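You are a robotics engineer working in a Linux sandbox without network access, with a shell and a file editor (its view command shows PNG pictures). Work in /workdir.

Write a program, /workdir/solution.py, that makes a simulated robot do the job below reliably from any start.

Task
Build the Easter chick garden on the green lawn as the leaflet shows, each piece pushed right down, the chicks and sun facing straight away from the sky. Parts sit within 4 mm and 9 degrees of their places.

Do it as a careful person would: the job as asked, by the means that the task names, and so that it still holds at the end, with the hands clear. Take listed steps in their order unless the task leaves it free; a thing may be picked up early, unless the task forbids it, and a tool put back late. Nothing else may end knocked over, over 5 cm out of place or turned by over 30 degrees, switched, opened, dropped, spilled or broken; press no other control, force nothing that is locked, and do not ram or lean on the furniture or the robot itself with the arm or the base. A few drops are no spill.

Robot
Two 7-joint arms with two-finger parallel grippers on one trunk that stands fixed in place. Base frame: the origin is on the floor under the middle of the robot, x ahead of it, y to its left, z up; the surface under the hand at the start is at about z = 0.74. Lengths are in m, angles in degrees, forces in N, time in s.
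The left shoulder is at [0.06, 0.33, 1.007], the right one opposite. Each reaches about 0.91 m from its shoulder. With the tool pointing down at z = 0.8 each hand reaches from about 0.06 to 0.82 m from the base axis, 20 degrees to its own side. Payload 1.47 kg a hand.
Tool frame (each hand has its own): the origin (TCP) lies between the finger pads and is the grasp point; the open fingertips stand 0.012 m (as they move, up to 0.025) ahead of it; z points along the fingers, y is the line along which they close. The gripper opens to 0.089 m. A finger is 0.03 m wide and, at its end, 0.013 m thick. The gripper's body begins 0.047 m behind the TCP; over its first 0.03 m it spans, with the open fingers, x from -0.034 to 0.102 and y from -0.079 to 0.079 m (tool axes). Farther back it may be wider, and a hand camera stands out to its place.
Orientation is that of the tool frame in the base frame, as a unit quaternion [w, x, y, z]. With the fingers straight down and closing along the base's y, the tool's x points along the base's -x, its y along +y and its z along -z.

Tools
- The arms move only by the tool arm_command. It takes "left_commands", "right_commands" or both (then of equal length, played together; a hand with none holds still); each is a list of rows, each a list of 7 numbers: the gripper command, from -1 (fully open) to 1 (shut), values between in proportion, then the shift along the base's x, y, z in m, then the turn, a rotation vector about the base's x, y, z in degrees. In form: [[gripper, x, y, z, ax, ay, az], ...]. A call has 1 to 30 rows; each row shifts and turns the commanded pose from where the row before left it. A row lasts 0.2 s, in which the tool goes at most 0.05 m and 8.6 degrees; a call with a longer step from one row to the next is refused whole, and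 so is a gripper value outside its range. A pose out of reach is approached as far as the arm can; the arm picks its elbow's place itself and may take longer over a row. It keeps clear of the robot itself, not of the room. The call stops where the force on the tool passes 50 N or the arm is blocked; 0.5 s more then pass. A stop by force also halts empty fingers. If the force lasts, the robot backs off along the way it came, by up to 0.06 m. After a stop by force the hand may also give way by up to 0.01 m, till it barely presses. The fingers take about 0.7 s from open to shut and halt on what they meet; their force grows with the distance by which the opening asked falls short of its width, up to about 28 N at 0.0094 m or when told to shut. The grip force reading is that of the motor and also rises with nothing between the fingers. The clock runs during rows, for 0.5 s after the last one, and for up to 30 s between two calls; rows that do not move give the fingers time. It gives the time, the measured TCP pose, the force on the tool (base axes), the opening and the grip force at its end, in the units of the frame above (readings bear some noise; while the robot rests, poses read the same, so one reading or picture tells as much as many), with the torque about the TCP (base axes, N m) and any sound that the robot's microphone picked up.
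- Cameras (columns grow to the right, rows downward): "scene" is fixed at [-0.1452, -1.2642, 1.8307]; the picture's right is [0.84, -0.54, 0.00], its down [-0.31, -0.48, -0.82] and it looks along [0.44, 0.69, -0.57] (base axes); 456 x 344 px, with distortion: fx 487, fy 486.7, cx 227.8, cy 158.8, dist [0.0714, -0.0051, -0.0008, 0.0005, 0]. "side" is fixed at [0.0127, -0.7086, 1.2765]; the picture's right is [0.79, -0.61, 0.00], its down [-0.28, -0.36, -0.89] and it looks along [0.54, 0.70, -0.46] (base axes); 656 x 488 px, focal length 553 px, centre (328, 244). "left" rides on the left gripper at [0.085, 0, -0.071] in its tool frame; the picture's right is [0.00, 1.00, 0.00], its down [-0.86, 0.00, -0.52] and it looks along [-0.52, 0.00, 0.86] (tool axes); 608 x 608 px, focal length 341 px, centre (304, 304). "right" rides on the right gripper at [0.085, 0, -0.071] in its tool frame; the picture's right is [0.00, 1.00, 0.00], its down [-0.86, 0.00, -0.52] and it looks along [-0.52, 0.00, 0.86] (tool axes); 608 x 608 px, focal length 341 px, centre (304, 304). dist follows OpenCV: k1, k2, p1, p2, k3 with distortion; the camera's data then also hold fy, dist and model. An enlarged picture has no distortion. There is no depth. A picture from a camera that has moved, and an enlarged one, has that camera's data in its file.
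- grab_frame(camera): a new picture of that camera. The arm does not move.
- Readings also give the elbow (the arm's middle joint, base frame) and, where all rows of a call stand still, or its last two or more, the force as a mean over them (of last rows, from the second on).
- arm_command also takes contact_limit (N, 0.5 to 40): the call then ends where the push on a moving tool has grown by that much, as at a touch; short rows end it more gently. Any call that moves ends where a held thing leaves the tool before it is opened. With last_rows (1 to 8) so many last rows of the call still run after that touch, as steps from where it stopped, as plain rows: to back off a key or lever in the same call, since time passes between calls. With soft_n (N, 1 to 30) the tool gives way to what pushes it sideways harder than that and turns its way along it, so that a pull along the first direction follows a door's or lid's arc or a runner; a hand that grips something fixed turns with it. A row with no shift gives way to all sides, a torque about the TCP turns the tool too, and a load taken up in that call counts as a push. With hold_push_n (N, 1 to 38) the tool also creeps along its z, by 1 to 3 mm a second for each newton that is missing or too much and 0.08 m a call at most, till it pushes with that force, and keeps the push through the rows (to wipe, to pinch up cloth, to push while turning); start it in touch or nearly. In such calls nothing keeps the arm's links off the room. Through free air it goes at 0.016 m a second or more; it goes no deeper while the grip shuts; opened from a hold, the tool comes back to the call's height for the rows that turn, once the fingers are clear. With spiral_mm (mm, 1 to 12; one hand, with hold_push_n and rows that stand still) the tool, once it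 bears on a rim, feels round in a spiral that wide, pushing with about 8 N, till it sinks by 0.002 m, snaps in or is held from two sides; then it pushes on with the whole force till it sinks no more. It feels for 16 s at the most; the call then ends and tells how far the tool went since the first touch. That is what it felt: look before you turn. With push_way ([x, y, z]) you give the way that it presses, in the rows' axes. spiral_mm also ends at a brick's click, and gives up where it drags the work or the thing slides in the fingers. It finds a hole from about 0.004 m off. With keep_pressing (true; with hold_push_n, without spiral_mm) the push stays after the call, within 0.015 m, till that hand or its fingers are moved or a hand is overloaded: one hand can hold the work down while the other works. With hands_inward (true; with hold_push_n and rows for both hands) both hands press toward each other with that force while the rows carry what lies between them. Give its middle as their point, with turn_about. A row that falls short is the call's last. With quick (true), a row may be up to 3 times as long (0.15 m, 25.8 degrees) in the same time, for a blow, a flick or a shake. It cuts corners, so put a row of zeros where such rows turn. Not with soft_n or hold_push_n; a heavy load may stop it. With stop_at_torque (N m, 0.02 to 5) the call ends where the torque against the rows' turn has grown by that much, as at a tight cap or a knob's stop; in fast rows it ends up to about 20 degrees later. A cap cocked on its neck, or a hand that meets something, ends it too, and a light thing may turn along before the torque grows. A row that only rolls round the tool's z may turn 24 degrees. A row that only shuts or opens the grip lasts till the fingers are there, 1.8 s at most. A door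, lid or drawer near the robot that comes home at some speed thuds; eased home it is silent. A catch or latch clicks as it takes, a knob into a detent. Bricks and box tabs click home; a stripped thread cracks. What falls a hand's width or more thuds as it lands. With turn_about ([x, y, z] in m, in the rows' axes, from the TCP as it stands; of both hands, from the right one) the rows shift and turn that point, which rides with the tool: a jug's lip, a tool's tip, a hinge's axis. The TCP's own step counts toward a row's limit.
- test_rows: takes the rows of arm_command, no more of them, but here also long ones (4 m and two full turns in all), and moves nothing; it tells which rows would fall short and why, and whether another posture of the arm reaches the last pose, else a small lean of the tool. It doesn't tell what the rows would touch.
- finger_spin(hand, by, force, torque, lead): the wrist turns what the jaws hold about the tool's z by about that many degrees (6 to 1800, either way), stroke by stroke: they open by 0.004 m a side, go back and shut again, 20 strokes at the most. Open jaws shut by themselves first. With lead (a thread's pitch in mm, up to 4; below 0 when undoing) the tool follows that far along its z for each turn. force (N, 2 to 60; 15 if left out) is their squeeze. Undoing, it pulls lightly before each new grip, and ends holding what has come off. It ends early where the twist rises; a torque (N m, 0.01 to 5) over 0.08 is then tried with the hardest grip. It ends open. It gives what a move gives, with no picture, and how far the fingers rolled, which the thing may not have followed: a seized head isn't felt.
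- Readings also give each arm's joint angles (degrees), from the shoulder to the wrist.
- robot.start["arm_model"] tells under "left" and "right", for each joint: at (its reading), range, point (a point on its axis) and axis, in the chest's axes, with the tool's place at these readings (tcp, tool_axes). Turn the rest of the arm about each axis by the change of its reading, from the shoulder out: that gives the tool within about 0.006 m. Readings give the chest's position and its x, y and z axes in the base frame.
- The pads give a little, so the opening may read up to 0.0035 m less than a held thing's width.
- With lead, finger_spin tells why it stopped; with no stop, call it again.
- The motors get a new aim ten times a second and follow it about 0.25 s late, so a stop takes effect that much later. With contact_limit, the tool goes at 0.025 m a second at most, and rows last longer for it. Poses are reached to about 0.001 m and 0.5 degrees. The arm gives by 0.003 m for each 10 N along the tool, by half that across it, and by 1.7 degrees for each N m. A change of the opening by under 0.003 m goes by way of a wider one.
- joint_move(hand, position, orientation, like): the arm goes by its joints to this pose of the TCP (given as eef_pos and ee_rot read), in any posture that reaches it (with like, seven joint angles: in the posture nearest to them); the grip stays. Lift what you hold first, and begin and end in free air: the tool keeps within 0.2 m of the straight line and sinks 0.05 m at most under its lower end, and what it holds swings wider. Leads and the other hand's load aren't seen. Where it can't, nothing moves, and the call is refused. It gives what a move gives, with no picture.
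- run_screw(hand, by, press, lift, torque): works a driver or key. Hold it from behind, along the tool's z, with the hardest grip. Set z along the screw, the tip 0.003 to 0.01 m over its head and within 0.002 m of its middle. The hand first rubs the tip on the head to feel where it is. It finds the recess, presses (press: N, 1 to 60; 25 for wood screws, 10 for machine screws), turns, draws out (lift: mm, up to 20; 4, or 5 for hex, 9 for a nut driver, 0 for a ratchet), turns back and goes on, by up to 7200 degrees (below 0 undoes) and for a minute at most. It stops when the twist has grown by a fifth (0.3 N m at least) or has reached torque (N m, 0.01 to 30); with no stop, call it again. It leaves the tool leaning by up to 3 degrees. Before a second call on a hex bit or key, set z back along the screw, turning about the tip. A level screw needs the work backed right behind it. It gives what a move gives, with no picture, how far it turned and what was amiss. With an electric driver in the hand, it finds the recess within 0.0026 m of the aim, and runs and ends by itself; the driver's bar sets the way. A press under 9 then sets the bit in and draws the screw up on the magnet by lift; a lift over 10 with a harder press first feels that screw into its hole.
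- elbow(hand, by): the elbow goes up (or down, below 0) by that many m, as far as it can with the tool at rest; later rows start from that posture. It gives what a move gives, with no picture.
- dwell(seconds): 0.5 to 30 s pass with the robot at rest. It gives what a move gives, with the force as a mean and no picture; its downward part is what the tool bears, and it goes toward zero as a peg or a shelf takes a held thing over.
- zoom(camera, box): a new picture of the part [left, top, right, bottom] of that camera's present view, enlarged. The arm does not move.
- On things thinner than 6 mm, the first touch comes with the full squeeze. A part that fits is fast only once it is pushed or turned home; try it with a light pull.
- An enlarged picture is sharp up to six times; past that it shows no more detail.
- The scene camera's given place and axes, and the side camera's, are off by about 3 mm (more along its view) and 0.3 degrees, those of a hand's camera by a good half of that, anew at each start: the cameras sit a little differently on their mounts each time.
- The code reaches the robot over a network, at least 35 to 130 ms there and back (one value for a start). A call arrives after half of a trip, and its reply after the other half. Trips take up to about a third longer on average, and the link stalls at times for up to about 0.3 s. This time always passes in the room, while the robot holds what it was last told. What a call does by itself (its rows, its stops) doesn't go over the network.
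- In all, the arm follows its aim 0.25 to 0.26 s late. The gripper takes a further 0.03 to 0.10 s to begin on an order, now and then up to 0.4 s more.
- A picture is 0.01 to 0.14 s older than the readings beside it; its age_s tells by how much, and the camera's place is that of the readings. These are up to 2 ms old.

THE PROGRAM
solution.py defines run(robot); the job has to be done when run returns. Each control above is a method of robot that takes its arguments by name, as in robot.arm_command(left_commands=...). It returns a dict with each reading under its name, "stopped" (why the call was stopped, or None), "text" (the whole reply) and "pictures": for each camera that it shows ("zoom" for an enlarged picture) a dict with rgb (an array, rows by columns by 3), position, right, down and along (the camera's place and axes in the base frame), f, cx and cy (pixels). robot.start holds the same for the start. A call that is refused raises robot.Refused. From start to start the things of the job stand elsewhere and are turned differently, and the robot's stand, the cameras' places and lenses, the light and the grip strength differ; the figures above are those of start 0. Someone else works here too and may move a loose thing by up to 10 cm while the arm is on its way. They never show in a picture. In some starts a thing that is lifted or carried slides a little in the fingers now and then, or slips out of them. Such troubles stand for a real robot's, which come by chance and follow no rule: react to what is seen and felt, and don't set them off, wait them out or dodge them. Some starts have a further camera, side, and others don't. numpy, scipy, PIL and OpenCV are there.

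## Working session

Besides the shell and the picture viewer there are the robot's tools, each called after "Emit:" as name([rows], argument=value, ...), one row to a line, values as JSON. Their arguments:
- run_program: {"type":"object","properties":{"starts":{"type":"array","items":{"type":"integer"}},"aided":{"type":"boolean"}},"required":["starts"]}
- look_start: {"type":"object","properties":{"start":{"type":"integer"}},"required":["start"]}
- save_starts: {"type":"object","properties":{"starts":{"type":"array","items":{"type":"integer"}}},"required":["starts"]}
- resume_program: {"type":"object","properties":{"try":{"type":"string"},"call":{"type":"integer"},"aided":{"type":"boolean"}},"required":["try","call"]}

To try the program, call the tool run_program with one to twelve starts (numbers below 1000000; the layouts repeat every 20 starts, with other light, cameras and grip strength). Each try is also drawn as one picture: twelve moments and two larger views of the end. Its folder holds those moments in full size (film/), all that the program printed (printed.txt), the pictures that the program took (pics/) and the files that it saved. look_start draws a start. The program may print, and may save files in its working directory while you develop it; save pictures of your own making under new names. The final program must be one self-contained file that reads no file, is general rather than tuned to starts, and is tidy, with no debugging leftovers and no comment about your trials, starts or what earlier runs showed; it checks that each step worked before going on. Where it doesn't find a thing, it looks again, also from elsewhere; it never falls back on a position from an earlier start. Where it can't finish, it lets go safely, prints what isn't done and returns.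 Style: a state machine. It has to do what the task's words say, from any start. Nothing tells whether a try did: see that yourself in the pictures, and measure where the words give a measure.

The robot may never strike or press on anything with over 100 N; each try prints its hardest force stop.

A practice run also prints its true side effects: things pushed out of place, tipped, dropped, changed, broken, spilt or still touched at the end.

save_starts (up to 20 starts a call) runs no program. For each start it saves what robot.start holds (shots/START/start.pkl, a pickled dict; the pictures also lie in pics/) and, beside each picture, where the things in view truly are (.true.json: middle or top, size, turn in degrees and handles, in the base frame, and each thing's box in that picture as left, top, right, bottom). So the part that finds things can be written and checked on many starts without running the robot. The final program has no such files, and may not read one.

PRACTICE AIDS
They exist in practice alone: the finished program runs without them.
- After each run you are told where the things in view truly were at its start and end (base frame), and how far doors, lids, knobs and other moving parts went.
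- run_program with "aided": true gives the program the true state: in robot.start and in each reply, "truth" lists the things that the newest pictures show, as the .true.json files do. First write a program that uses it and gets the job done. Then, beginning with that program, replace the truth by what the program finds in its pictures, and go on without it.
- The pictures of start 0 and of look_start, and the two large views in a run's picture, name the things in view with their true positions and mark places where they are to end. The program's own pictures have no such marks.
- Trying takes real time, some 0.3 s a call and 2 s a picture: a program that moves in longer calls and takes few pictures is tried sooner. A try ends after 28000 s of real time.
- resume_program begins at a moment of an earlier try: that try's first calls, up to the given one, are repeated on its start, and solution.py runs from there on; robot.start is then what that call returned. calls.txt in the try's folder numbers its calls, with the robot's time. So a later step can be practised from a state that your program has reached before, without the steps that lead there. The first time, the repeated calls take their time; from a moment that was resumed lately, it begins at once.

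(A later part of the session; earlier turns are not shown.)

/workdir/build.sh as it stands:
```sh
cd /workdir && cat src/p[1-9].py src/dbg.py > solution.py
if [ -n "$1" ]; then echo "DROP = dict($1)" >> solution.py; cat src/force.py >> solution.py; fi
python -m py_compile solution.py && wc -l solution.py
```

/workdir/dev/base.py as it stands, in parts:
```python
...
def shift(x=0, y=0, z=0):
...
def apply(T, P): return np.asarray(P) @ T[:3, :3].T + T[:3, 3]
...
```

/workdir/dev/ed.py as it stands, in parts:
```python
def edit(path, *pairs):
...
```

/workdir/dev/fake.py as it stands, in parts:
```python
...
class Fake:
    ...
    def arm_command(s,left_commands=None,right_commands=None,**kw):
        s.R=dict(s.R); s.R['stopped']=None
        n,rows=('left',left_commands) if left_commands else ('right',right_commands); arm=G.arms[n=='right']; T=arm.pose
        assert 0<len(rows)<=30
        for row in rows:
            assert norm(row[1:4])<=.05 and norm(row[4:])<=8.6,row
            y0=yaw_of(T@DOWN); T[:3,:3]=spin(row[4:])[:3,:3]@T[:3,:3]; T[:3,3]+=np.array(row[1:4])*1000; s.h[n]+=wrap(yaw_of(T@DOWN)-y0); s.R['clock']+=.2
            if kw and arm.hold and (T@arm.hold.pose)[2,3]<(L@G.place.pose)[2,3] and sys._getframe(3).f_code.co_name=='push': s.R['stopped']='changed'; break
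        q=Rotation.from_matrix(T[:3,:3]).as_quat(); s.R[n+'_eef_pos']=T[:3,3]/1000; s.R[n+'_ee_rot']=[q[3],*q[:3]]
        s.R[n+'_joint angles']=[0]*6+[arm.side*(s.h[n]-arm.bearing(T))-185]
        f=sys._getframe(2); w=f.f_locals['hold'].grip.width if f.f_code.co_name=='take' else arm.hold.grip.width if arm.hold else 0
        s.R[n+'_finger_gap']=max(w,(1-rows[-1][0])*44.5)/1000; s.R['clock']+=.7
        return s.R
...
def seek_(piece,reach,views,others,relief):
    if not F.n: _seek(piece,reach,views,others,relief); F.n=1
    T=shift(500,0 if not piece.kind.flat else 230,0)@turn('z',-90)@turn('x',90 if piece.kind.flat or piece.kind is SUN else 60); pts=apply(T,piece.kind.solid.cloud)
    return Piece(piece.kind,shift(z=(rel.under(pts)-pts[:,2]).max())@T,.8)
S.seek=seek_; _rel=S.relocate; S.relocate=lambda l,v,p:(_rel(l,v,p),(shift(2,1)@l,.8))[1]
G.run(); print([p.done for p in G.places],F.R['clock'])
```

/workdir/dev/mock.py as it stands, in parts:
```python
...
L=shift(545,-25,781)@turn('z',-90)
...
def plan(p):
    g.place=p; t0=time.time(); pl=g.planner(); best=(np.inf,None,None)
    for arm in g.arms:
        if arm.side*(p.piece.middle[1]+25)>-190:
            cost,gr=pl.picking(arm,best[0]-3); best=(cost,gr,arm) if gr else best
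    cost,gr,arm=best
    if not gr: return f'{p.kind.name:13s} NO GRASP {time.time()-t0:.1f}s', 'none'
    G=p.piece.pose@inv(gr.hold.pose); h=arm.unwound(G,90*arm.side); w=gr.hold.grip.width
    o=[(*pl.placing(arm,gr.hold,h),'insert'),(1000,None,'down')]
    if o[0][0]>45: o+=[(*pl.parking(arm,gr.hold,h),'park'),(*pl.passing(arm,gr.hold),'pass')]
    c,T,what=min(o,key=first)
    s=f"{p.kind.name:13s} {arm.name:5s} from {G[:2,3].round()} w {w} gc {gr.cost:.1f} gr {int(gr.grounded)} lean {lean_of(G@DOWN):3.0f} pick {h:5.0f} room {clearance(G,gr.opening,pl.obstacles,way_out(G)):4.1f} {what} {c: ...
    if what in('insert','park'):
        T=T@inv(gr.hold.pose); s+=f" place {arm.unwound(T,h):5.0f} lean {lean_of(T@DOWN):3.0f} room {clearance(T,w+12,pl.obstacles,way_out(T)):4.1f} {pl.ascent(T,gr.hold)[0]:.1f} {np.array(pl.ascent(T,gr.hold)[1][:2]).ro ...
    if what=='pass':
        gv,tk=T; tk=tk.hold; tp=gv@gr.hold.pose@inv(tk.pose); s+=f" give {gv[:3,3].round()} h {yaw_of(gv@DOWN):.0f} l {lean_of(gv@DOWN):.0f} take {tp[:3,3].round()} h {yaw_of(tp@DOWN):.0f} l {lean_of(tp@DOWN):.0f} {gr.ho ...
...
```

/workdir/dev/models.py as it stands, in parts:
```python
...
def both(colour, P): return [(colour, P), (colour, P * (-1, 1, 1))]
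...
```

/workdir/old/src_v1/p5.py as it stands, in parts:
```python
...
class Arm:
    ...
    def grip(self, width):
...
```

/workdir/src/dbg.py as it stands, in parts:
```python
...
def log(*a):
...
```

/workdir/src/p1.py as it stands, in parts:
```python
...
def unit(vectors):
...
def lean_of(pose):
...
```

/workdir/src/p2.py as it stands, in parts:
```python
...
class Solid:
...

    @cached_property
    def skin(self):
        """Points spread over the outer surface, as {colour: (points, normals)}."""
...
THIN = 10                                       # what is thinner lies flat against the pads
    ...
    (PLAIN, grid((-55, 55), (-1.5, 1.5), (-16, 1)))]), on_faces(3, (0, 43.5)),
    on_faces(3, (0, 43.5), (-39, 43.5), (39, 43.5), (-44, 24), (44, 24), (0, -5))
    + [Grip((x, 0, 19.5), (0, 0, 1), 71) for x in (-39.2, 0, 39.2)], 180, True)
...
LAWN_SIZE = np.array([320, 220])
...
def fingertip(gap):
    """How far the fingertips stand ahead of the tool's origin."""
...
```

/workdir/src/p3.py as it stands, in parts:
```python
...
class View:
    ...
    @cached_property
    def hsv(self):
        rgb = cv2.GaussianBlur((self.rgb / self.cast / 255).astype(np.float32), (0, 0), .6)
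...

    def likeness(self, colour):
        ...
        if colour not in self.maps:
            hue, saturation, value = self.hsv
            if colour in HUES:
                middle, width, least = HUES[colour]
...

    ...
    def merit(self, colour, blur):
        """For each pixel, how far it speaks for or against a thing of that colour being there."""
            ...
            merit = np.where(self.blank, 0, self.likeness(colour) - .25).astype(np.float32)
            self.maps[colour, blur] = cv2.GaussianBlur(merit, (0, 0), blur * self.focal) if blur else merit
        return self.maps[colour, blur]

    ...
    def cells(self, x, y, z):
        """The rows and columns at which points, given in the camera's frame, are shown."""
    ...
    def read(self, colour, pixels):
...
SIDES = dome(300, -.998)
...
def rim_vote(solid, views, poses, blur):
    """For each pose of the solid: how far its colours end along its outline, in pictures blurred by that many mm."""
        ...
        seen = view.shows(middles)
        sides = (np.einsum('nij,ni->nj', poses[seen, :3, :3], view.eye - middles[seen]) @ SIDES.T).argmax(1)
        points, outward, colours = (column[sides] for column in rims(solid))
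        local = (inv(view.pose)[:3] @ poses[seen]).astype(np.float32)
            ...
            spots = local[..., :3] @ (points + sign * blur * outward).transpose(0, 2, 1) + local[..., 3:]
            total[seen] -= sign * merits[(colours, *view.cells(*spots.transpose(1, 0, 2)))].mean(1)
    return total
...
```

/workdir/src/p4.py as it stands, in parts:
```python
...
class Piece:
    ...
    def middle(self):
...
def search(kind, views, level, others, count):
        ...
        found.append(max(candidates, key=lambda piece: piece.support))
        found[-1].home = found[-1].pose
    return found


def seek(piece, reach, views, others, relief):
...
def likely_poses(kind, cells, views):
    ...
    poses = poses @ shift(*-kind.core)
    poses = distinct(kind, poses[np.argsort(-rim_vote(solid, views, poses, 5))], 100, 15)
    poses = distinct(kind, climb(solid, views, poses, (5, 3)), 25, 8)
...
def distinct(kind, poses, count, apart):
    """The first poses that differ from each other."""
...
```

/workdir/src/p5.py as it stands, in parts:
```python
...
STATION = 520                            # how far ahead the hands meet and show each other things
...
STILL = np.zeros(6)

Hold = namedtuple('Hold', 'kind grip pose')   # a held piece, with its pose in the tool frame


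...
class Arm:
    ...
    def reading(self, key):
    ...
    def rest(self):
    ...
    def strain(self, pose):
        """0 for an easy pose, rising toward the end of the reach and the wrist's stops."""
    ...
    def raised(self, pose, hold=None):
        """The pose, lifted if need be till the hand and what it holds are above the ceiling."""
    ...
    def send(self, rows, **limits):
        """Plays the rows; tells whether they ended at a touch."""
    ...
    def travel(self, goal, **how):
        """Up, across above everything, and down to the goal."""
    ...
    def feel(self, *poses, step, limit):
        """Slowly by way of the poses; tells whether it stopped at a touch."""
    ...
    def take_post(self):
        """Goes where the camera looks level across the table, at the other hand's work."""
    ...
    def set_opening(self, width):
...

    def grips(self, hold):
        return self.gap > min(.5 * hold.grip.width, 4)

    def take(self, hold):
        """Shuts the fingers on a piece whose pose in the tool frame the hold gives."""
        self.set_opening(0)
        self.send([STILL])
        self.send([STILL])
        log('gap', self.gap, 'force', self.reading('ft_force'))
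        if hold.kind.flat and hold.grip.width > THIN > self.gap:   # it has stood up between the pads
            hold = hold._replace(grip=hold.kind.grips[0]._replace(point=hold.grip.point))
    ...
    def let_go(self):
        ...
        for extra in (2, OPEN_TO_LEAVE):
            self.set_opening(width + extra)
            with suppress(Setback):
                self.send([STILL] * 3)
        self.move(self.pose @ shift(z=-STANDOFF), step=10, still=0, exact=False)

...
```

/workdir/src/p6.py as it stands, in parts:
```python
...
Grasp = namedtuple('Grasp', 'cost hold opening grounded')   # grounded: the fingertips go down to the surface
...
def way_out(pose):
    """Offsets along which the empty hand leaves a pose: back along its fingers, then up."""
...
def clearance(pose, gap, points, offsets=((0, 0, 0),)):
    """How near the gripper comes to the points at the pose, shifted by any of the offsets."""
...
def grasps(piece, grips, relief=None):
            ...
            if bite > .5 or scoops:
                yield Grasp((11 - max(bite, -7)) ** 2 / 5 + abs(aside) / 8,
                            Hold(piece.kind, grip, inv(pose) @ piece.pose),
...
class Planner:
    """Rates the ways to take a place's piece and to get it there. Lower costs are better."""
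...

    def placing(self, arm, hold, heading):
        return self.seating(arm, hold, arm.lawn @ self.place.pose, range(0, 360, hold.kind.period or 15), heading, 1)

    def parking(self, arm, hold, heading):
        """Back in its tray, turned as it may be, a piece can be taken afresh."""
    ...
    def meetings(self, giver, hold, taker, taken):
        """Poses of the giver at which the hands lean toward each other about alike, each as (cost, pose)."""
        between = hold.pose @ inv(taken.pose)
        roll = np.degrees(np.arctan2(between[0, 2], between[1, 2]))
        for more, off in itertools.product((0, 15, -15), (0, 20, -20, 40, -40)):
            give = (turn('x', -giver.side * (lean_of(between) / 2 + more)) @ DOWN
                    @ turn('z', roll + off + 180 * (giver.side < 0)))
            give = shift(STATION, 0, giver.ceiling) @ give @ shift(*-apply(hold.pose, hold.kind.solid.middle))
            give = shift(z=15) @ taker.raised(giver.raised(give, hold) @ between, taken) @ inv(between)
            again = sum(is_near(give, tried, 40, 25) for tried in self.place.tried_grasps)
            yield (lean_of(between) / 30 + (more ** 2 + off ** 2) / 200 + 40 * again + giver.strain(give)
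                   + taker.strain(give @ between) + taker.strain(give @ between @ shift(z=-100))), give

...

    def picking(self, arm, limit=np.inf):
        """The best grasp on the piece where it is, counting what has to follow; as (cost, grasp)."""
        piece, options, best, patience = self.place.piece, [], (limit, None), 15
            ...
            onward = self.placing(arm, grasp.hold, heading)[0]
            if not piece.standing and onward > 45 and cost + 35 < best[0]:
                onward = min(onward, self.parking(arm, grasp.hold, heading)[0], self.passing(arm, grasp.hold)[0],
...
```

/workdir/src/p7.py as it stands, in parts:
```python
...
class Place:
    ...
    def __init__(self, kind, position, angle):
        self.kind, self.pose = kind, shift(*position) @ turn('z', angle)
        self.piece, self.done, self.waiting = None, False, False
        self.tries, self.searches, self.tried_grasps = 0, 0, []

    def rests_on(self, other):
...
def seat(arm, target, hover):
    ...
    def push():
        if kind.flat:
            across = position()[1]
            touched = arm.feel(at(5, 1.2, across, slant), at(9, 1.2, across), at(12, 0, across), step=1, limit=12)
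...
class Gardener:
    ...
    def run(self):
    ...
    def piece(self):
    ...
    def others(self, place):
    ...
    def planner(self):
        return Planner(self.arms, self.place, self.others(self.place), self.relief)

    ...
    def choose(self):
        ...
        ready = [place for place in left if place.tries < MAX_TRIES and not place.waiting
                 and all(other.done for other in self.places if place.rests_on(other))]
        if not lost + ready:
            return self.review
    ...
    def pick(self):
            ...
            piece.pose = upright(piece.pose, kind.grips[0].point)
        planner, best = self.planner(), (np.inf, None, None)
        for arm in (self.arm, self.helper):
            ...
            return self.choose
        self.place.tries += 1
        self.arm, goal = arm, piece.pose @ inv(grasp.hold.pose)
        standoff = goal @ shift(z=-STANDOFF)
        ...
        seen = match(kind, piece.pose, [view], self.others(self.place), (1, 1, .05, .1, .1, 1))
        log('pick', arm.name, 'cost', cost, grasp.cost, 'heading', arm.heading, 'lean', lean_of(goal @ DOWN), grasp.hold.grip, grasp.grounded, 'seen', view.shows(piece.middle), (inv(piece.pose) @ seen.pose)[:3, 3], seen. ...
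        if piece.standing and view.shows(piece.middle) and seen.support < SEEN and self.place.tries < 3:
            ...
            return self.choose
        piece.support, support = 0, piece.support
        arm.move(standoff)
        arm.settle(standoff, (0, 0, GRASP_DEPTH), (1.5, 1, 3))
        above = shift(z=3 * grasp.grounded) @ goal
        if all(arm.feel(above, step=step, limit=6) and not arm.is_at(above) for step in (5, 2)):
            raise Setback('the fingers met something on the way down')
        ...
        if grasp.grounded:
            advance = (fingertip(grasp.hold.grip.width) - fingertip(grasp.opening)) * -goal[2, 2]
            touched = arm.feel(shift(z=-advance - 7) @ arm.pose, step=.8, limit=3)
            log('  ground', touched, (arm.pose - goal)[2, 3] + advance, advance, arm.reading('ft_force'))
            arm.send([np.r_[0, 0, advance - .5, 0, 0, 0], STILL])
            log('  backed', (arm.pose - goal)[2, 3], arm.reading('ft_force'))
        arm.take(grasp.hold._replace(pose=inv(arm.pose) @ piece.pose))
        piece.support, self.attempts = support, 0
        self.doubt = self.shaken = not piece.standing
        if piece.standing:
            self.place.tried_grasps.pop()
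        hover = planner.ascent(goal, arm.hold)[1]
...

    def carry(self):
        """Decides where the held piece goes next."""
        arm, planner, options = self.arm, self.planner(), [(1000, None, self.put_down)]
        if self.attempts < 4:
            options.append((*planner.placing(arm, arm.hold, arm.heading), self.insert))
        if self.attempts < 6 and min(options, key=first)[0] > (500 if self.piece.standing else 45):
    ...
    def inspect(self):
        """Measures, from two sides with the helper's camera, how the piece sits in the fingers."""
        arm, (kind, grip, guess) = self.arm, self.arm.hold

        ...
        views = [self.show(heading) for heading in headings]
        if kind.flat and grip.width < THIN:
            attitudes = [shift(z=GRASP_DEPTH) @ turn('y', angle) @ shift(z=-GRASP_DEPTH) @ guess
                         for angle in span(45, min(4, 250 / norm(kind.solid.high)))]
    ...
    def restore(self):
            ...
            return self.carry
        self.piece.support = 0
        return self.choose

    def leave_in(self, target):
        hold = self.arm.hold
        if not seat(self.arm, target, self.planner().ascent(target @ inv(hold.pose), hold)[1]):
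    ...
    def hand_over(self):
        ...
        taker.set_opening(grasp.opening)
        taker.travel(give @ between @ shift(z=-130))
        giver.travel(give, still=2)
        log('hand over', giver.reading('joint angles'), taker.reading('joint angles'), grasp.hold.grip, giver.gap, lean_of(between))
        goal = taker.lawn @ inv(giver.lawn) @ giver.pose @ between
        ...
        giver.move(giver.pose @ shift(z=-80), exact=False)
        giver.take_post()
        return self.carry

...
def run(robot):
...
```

View /workdir/v/a.png

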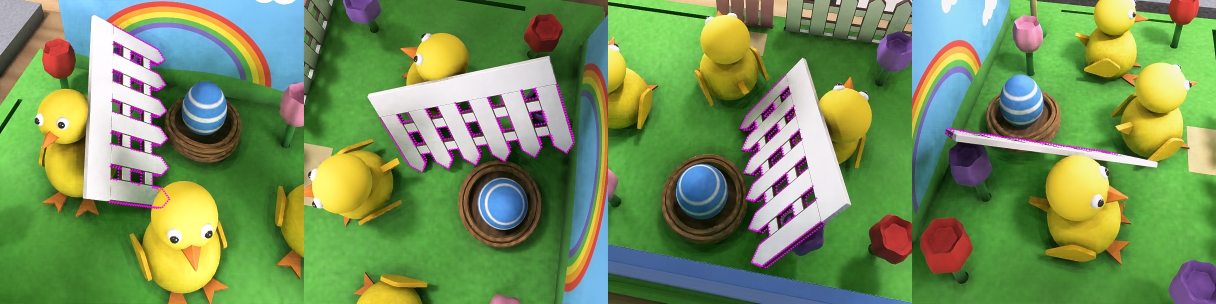

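```bash
cd /workdir && cat > /tmp/e.py <<'EOF'
exec(open('dev/ed.py').read())
edit('src/p2.py',
("(-44, 24), (44, 24), (0, -5))","(-44, 24), (44, 24), (0, -5), (-44, -5), (44, -5))"))
edit('src/p3.py',
("""            self.maps[colour, blur] = cv2.GaussianBlur(merit, (0, 0), blur * self.focal) if blur else merit
""","""            merit = cv2.GaussianBlur(merit, (0, 0), blur * self.focal) if blur else merit
            self.maps[colour, blur] = merit.astype(np.float16)
"""),
("""        sides = (np.einsum('nij,ni->nj', poses[seen, :3, :3], view.eye - middles[seen]) @ SIDES.T).argmax(1)
""","""        sides = cKDTree(SIDES).query(unit(np.einsum('nij,ni->nj', poses[seen, :3, :3], view.eye - middles[seen])))[1]
"""),
("view.cells(*spots.transpose(1, 0, 2)))].mean(1)","view.cells(*spots.transpose(1, 0, 2)))].mean(1, dtype=float)"),
("""    @cached_property
    def hsv(self):""","""    def hsv(self):"""),
("hue, saturation, value = self.hsv\n","hue, saturation, value = self.hsv()\n"))
edit('src/p4.py',
("""        found[-1].home = found[-1].pose
    return found""","""        found[-1].home = found[-1].pose
    for view in views:
        view.maps.clear()
    return found"""),
("""    poses = distinct(kind, poses[np.argsort(-rim_vote(solid, views, poses, 5))], 100, 15)""",
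"""    votes = np.concatenate([rim_vote(solid, views, some, 5) for some in np.split(poses, 8)])
    poses = distinct(kind, poses[np.argsort(-votes)], 100, 15)"""))
edit('src/p5.py',
("""Hold = namedtuple('Hold', 'kind grip pose')   # a held piece, with its pose in the tool frame
""",'''
class Hold(namedtuple('Hold', 'kind grip pose')):
    """A held piece, with its pose in the tool frame."""

    @property
    def by_edges(self):
        return self.kind.flat and self.grip.width > THIN
'''),
('''    def grips(self, hold):''','''    def work_fingers(self, width, rows=1):
        """Opens or shuts with the arm at rest. That a piece leaves a hand meanwhile is no setback."""
        self.set_opening(width)
        try:
            self.send([STILL] * rows)
        except Setback as setback:
            if 'left the tool' not in str(setback):
                raise

    def grips(self, hold):'''),
("""        self.set_opening(0)
        self.send([STILL])
        self.send([STILL])
""","""        self.work_fingers(0)
        self.work_fingers(0)
"""),
("if hold.kind.flat and hold.grip.width > THIN > self.gap: ","if hold.by_edges and self.gap < THIN: "),
("""            self.set_opening(width + extra)
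            with suppress(Setback):
                self.send([STILL] * 3)
""","""            self.work_fingers(width + extra, 3)
"""))
edit('src/p6.py',
("yield Grasp((11 - max(bite, -7)) ** 2 / 5 + abs(aside) / 8,","yield Grasp((11 - max(bite, -7)) ** 2 / 5 + abs(aside) / 8 + by_edges * abs(grip.point[0]) / 3,"),
("""    def placing(self, arm, hold, heading):
""","""    def placing(self, arm, hold, heading):
        if self.place.in_the_way:
            return np.inf, None
"""),
('''        """Poses of the giver at which the hands lean toward each other about alike, each as (cost, pose)."""''',
'''        """Poses of the giver, best above its tray, at which the hands lean toward each other; as (cost, pose)."""'''),
("for more, off in itertools.product((0, 15, -15), (0, 20, -20, 40, -40)):","for more, off, aside in itertools.product((0, 15, -15), (0, 20, -20, 40, -40), (255, 220, 0)):"),
("""            give = shift(STATION, 0, giver.ceiling) @ give @ shift(*-apply(hold.pose, hold.kind.solid.middle))
""","""            give = (shift(STATION - 30, giver.lawn[1, 3] + giver.side * aside, giver.ceiling) @ give
                    @ shift(*-apply(hold.pose, hold.kind.solid.middle)))
"""),
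("""            yield (lean_of(between) / 30 + (more ** 2 + off ** 2) / 200 + 40 * again + giver.strain(give)
                   + taker.strain(give @ between) + taker.strain(give @ between @ shift(z=-100))), give""",
"""            strain = giver.strain(give) + taker.strain(give @ between) + taker.strain(give @ between @ shift(z=-100))
            yield lean_of(between) / 30 + (more ** 2 + off ** 2) / 200 + (255 - aside) / 8 + 40 * again + strain, give"""),
("""            if not piece.standing and onward > 45""","""            if self.place.in_the_way:
                onward = self.parking(arm, grasp.hold, heading)[0]
            elif not piece.standing and onward > 45"""),
('''    def picking(self, arm, limit=np.inf):
        """The best grasp on the piece where it is, counting what has to follow; as (cost, grasp)."""''',
'''    def picking(self):
        """The arm and the grasp that suit the piece's whole way best, or None for both."""
        cost, best = np.inf, (None, None)
        for arm in self.arms:
            if arm.side * (self.place.piece.middle[1] - arm.lawn[1, 3]) > -LAWN_SIZE[0] / 2 - 30:
                cost, grasp = self.grasping(arm, cost - 3)
                best = (arm, grasp) if grasp else best
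        log('   cost', cost)
        return best

    def grasping(self, arm, limit):
        """An arm's best grasp below a cost, counting what has to follow; as (cost, grasp)."""'''))
edit('src/p7.py',
("""        self.piece, self.done, self.waiting = None, False, False
""","""        self.piece, self.done = None, False
        self.waiting = False        # till another piece has been seated
        self.in_the_way = False     # of a fallen piece, so that its own goes back to the tray for a while
"""),
("Planner(self.arms, self.place, self.others(self.place), self.relief)","Planner((self.arm, self.helper), self.place, self.others(self.place), self.relief)"),
("""                 and all(other.done for other in self.places if place.rests_on(other))]
""","""                 and (place.in_the_way or all(other.done for other in self.places if place.rests_on(other)))]
        ready.sort(key=lambda place: -place.in_the_way * (1 + place.pose[2, 3]))
"""),
(("""        planner, best = self.planner(), (np.inf, None, None)""","""        self.place.tries += 1
"""),"""        planner = self.planner()
        arm, grasp = planner.picking()
        if grasp is None:
            return self.make_room
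        self.place.tries += 1
"""),
("'cost', cost, grasp.cost,","'cost', grasp.cost,"),
("""        piece.support, support = 0, piece.support
""","""        piece.support, support = 0, piece.support
        for other in self.others(self.place):
            if not other.standing and norm(other.middle - piece.middle) < 100:
                other.support = 0
"""),
("""            advance = (fingertip(grasp.hold.grip.width) - fingertip(grasp.opening)) * -goal[2, 2]
            touched = arm.feel(shift(z=-advance - 7) @ arm.pose, step=.8, limit=3)
            log('  ground', touched, (arm.pose - goal)[2, 3] + advance, advance, arm.reading('ft_force'))
            arm.send([np.r_[0, 0, advance - .5, 0, 0, 0], STILL])
            log('  backed', (arm.pose - goal)[2, 3], arm.reading('ft_force'))
""","""            arm.skim(grasp.hold.grip.width)
"""),
("""        self.doubt = self.shaken = not piece.standing
""","""        self.shaken = not piece.standing
        self.doubt = self.shaken and not arm.hold.by_edges
"""),
('''    def carry(self):''','''    def make_room(self):
        """Marks the seated pieces that keep the hands from this one. If there are none, it has to wait."""
        loose = [place.piece for place in self.places if not place.done and place is not self.place]
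        grasp = None if self.place.in_the_way else Planner(self.arms, self.place, loose, self.relief).picking()[1]
        blocking = []
        if grasp:
            pose = self.piece.pose @ inv(grasp.hold.pose)
            blocking = [place for place in self.places if place.done and not self.place.rests_on(place)
                        and clearance(pose, grasp.opening, place.piece.points, way_out(pose)) < 4]
        for place in self.places:
            if any(place is other or place.rests_on(other) and place.done for other in blocking):
                place.done, place.in_the_way = False, True
        log('no room', [place.kind.name for place in self.places if place.in_the_way])
        self.place.waiting = not blocking
        return self.choose

    def carry(self):'''),
("""        if self.attempts < 4:
            options.append((*planner.placing""","""        if self.doubt and arm.hold.by_edges:
            return self.put_down
        if self.attempts < 4:
            options.append((*planner.placing"""),
("        if kind.flat and grip.width < THIN:\n            attitudes","        if kind.flat:\n            attitudes"),
("arm, (kind, grip, guess) = self.arm, self.arm.hold","arm, (kind, _, guess) = self.arm, self.arm.hold"),
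("""        self.piece.support = 0
        return self.choose

    def leave_in""","""        self.piece.support = 0
        self.place.waiting, self.place.in_the_way = self.place.in_the_way, False
        return self.choose

    def leave_in"""),
("""        taker.travel(give @ between @ shift(z=-130))
        giver.travel(give, still=2)
""","""        giver.travel(give, still=0)
        taker.travel(give @ between @ shift(z=-130), still=0)
"""),
("""        giver.take_post()
        return self.carry""","""        taker.travel(taker.raised(taker.rest))
        return self.carry"""))
edit('src/p5.py',
('''    def take(self, hold):''','''    def skim(self, width):
        """Finds the ground, and shuts to about a width with the fingertips, which advance, just on it."""
        slope = -self.pose[2, 2]
        advance = slope * (fingertip(width) - fingertip(self.gap))
        touched = self.feel(shift(z=-advance - 7) @ self.pose, step=.8, limit=3)
        self.send([np.r_[0, 0, advance - .5, 0, 0, 0], STILL])
        self.work_fingers(width - 10)
        log('  ground', touched, advance, self.gap, self.reading('ft_force'))
        if self.gap < width - 7:
            self.send([np.r_[0, 0, slope * (fingertip(0) - fingertip(width)), 0, 0, 0], STILL])

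    def take(self, hold):'''))
EOF
cat dev/ed.py; python /tmp/e.py && sh build.sh && python dev/names.py && grep -n "taker, (takes" src/p6.py; sed -n '/def pick/,/def make_room/p' src/p7.py | head -24
```

```text
def edit(path, *pairs):
    s=open(path).read()
    for old,new in pairs:
        if isinstance(old,tuple):
            i=s.index(old[0]); old=s[i:s.index(old[1],i) if old[1] else None]
        assert s.count(old)==1,(path,old,s.count(old))
        s=s.replace(old,new)
    open(path,'w').write(s)
1936 solution.py
undefined set()
unused []
unused names {'spare_grips', 'DEBUG', '_', 'flat'}
158:        taker, (takes, poses) = self.arms[giver is self.arms[0]], self.takes
    def pick(self):
        """Takes the piece, with the arm and the grasp that suit the rest of its way best."""
        piece, kind = self.piece, self.place.kind
        if lean_of(piece.pose) < 5:
            piece.pose = upright(piece.pose, kind.grips[0].point)
        planner = self.planner()
        arm, grasp = planner.picking()
        if grasp is None:
            return self.make_room
        self.place.tries += 1
        self.place.tries += 1
        self.arm, goal = arm, piece.pose @ inv(grasp.hold.pose)
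        standoff = goal @ shift(z=-STANDOFF)
        self.place.tried_grasps.append(goal)
        self.helper.take_post()
        arm.set_opening(grasp.opening)
        arm.travel(arm.raised(shift(z=20) @ standoff), still=3)
        view = arm.look(piece.middle, kind.solid.radius + 25)
        seen = match(kind, piece.pose, [view], self.others(self.place), (1, 1, .05, .1, .1, 1))
        log('pick', arm.name, 'cost', grasp.cost, 'heading', arm.heading, 'lean', lean_of(goal @ DOWN), grasp.hold.grip, grasp.grounded, 'seen', view.shows(piece.middle), (inv(piece.pose) @ seen.pose)[:3, 3], seen.support)
        if piece.standing and view.shows(piece.middle) and seen.support < SEEN and self.place.tries < 3:
            piece.support = 0
            return self.choose
        piece.support, support = 0, piece.support
```

```bash
cd /workdir && python - <<'EOF'
exec(open('dev/ed.py').read())
edit('src/p7.py',("        self.place.tries += 1\n        self.place.tries += 1\n","        self.place.tries += 1\n"))
edit('dev/mock.py',(("    g.place=p; t0=time.time(); pl","    if not gr:"),"    g.place=p; t0=time.time(); pl=g.planner(); arm,gr=pl.picking(); cost=0\n"))
EOF
sh build.sh && cd dev && cat > m5.py <<'EOF'
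from mock import *
for p in g.places: p.piece.pose=L@p.pose; p.done=True
for p in g.places:
    riders=[q for q in g.places if q.rests_on(p)]
    for q in riders: q.piece.pose=q.piece.home
    p.in_the_way=True; a=plan(p)[0]; p.in_the_way=False
    p.piece.pose=p.piece.home; b=plan(p)[0]; p.piece.pose=L@p.pose
    for q in riders: q.piece.pose=L@q.pose
    f=lambda s:' '.join(s.split()[-22:]) if 'NO' in s else s[14:20]+s[s.index('lean'):s.index(' cost')]
    print(p.kind.name,'OUT',f(a)[:60],'| IN',f(b)[:90],flush=True)
EOF
python m5.py; python t7.py 017_start45
```

```text
1935 solution.py
nest OUT left  lean  25 pick   180 room  1.1 park 46.9 place   160 le | IN left  lean  25 pick   165 room 13.3 park 46.6 place   165 lean  25 room 13.3 21.2 [0 0]
egg OUT left  lean   0 pick     0 room  7.7 park 45.3 place    20 le | IN left  lean   0 pick    15 room 17.0 insert 11.0 place     0 lean   0 room  7.4 10.8 [0 0]
sun OUT right lean  55 pick   -90 room  1.5 park 60.2 place  -150 le | IN left  lean  25 pick    90 room 100.0 park 47.2 place   130 lean  25 room 75.2 79.8 [0 0]
sky OUT left  lean  35 pick    90 room 46.2 park 48.7 place   180 le | IN left  lean  35 pick   180 room 100.0 insert 4.6 place    90 lean  35 room 47.3 62.3 [0 0]
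red tulip OUT right lean  15 pick  -210 room  7.7 park 45.9 place  -210 le | IN right lean  15 pick  -195 room 100.0 insert 17.0 place  -195 lean  15 room  7.3 13.4 [0 0]
purple tulip OUT right lean  15 pick  -180 room  6.8 park 45.9 place  -180 le | IN right lean  15 pick  -180 room 100.0 insert 7.7 place  -180 lean  15 room  8.8 15.2 [0 0]
pink tulip OUT right lean  25 pick  -195 room 10.4 park 46.6 place  -195 le | IN right lean  25 pick  -210 room 87.3 insert 12.2 place  -210 lean  25 room  7.7 8.1 [ 0. 12
purple tulip OUT right lean  15 pick  -135 room  6.6 park 45.9 place  -135 le | IN right lean  15 pick  -135 room 100.0 insert 10.1 place  -135 lean  15 room  7.5 10.0 [0 0]
red tulip OUT right lean   0 pick   -45 room  5.8 park 45.0 place   -45 le | IN right lean   0 pick   -45 room 100.0 insert 11.0 place   -45 lean   0 room  6.5 12.1 [0 0]
chick body OUT right lean   0 pick     0 room  7.2 park 45.2 place   -15 le | IN right lean   0 pick   -35 room 23.4 insert 9.2 place     0 lean   0 room  8.1 12.7 [0 0]
chick body OUT right lean   0 pick     0 room  7.2 park 45.3 place   -20 le | IN right lean   0 pick    20 room 20.0 insert 8.4 place    -0 lean   0 room  8.3 12.7 [0 0]
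chick body OUT right lean  25 pick  -180 room 13.8 park 46.7 place  -170 le | IN right lean  15 pick  -170 room 18.2 insert 2.3 place  -180 lean  15 room 11.7 18.7 [0 0]
chick head OUT right lean   0 pick  -165 room 16.0 park 45.1 place  -170 le | IN right lean   0 pick  -150 room 88.3 insert 0.2 place  -165 lean   0 room 14.5 21.0 [0 0]
chick head OUT right lean   0 pick  -165 room 15.9 park 45.2 place  -175 le | IN right lean   0 pick   -45 room 100.0 insert 0.5 place   -15 lean   0 room 14.4 21.1 [0 0]
chick head OUT right lean   0 pick   -15 room 16.0 park 45.2 place   -25 le | IN right lean   0 pick   -65 room 79.6 insert 0.8 place   -15 lean   0 room 14.4 21.1 [0 0]
wicket OUT left  lean   0 pick   270 room  7.2 park 45.0 place   270 le | IN left  lean   0 pick   270 room 62.8 insert 6.0 place   270 lean   0 room  8.3 17.0 [0 0]
fence panel OUT left  lean   0 pick    90 room 11.4 park 46.5 place   180 le | IN left  lean   0 pick   180 room 74.2 insert 2.0 place    90 lean   0 room 12.6 18.4 [0 0]
fence panel OUT left  lean   0 pick    90 room 11.3 park 46.5 place   180 le | IN left  lean   0 pick   180 room 100.0 insert 2.0 place    90 lean   0 room 12.6 18.5 [0 0]
fence panel OUT left  lean   0 pick   180 room 17.2 park 45.0 place   180 le | IN left  lean   0 pick   180 room 89.3 insert 0.0 place   180 lean   0 room 17.2 21.7 [0 0]
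fence panel OUT left  lean  25 pick   180 room 22.0 park 46.6 place   180 le | IN left  lean  25 pick   180 room 100.0 insert 1.6 place   180 lean  25 room 22.8 31.2 [0 0]
start (96, 96)
cal (162, 152)
sky (193, 136) chick body (250, 239) chick head (251, 235) sun (252, 236) nest (252, 236) egg (252, 236) wicket (252, 235) red tulip (252, 236) purple tulip (252, 236) pink tulip (252, 236) fence panel (252, 236) 017_start45 20 62 sky0.84 chi0.63 chi0.60 chi0.63 chi0.87 chi0.86 chi0.85 sun0.62 nes0.76 egg0.47 wic0.72 red0.56 red0.46 pur0.75 pur0.74 pin0.80 fen0.54 fen0.55 fen0.52 fen0.51
(252, 237)
```

```bash
cd /workdir && sh build.sh "nest=1,head=.6,panel=.6,wicket=1" && cd dev && python - <<'EOF'
s=open('fake.py').read()
s=s.replace("w=f.f_locals['hold'].grip.width if f.f_code.co_name=='take' else","f=f.f_back if f.f_code.co_name=='work_fingers' else f; w=f.f_locals['hold'].grip.width if f.f_code.co_name=='take' else f.f_locals['width'] if f.f_code.co_name=='skim' else")
s=s.replace("    T=shift(500,0 if not piece.kind.flat else 230,0)","    if piece.home is not None and norm(piece.pose[:2,3]-piece.home[:2,3])<1 and piece.pose[2,3]<770: return Piece(piece.kind,piece.pose,.8)\n    if not piece.standing: return Piece(piece.kind,piece.pose,.8)\n    T=shift(*((545,5) if not piece.kind.flat else (500,230)),0)")
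s=s.replace("G.run();","G.run(); os.system('grep -c . /tmp/log.txt; grep \"no room\\|carry\\|hand over\" /tmp/log.txt | grep -v \"carry insert\" | cut -c1-150');")
open('fake.py','w').write(s)
EOF
timeout 575 python fake.py 2>&1 | tail -50 | grep -v "forced"
```

```text
1963 solution.py
/workdir/dev/fake.py:38: SyntaxWarning: invalid escape sequence '\|'
  G.run(); os.system('grep -c . /tmp/log.txt; grep "no room\|carry\|hand over" /tmp/log.txt | grep -v "carry insert" | cut -c1-150'); print([p.done for p in G.places],F.R['clock'])
362
   934 #0 carry put_down [1000.0, inf, inf, inf] True
  1267 #0 carry put_down [1000.0, inf, inf, inf] True
  1655 #0 no room []
  1868 #0 carry hand_over [1000.0, inf, inf, 39.5] False
  1877 #0 hand over [0, 0, 0, 0, 0, 0, np.float64(4.485666966887351)] [0, 0, 0, 0, 0, 0, np.float64(44.151665202167976)] Grip(point=(-39, 0, 43.5), ax
  2056 #0 carry hand_over [1000.0, inf, inf, 46.0] False
  2065 #0 hand over [0, 0, 0, 0, 0, 0, np.float64(93.20981393559498)] [0, 0, 0, 0, 0, 0, np.float64(41.50125933123172)] Grip(point=(0, 0, 45), axis=(0
  2304 #0 carry hand_over [1000.0, inf, inf, 41.9] False
  2315 #0 hand over [0, 0, 0, 0, 0, 0, np.float64(39.98870220511287)] [0, 0, 0, 0, 0, 0, np.float64(43.78510148788092)] Grip(point=(-44, 0, 24), axis=
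  2552 #0 carry hand_over [1000.0, inf, inf, 40.2] False
  2562 #0 hand over [0, 0, 0, 0, 0, 0, np.float64(27.188356509450443)] [0, 0, 0, 0, 0, 0, np.float64(41.2510496892026)] Grip(point=(0, 0, 43.5), axis=
  2776 #0 carry hand_over [1000.0, inf, inf, 38.9] False
  2786 #0 hand over [0, 0, 0, 0, 0, 0, np.float64(21.377372025414132)] [0, 0, 0, 0, 0, 0, np.float64(39.63736348315939)] Grip(point=(39, 0, 43.5), axi
[np.True_, np.True_, np.True_, np.True_, np.True_, np.True_, np.True_, np.True_, np.True_, np.True_, np.True_, np.True_, np.True_, np.True_, np.True_, np.True_, np.True_, np.True_, np.True_, np.True_] 2910.1999999996196
```

```bash
cd /workdir && sh build.sh "nest=.25,egg=.35,sun=.25,tulip=.16,body=.15,head=.3,wicket=.25,panel=.22"
```

```text
1963 solution.py
```

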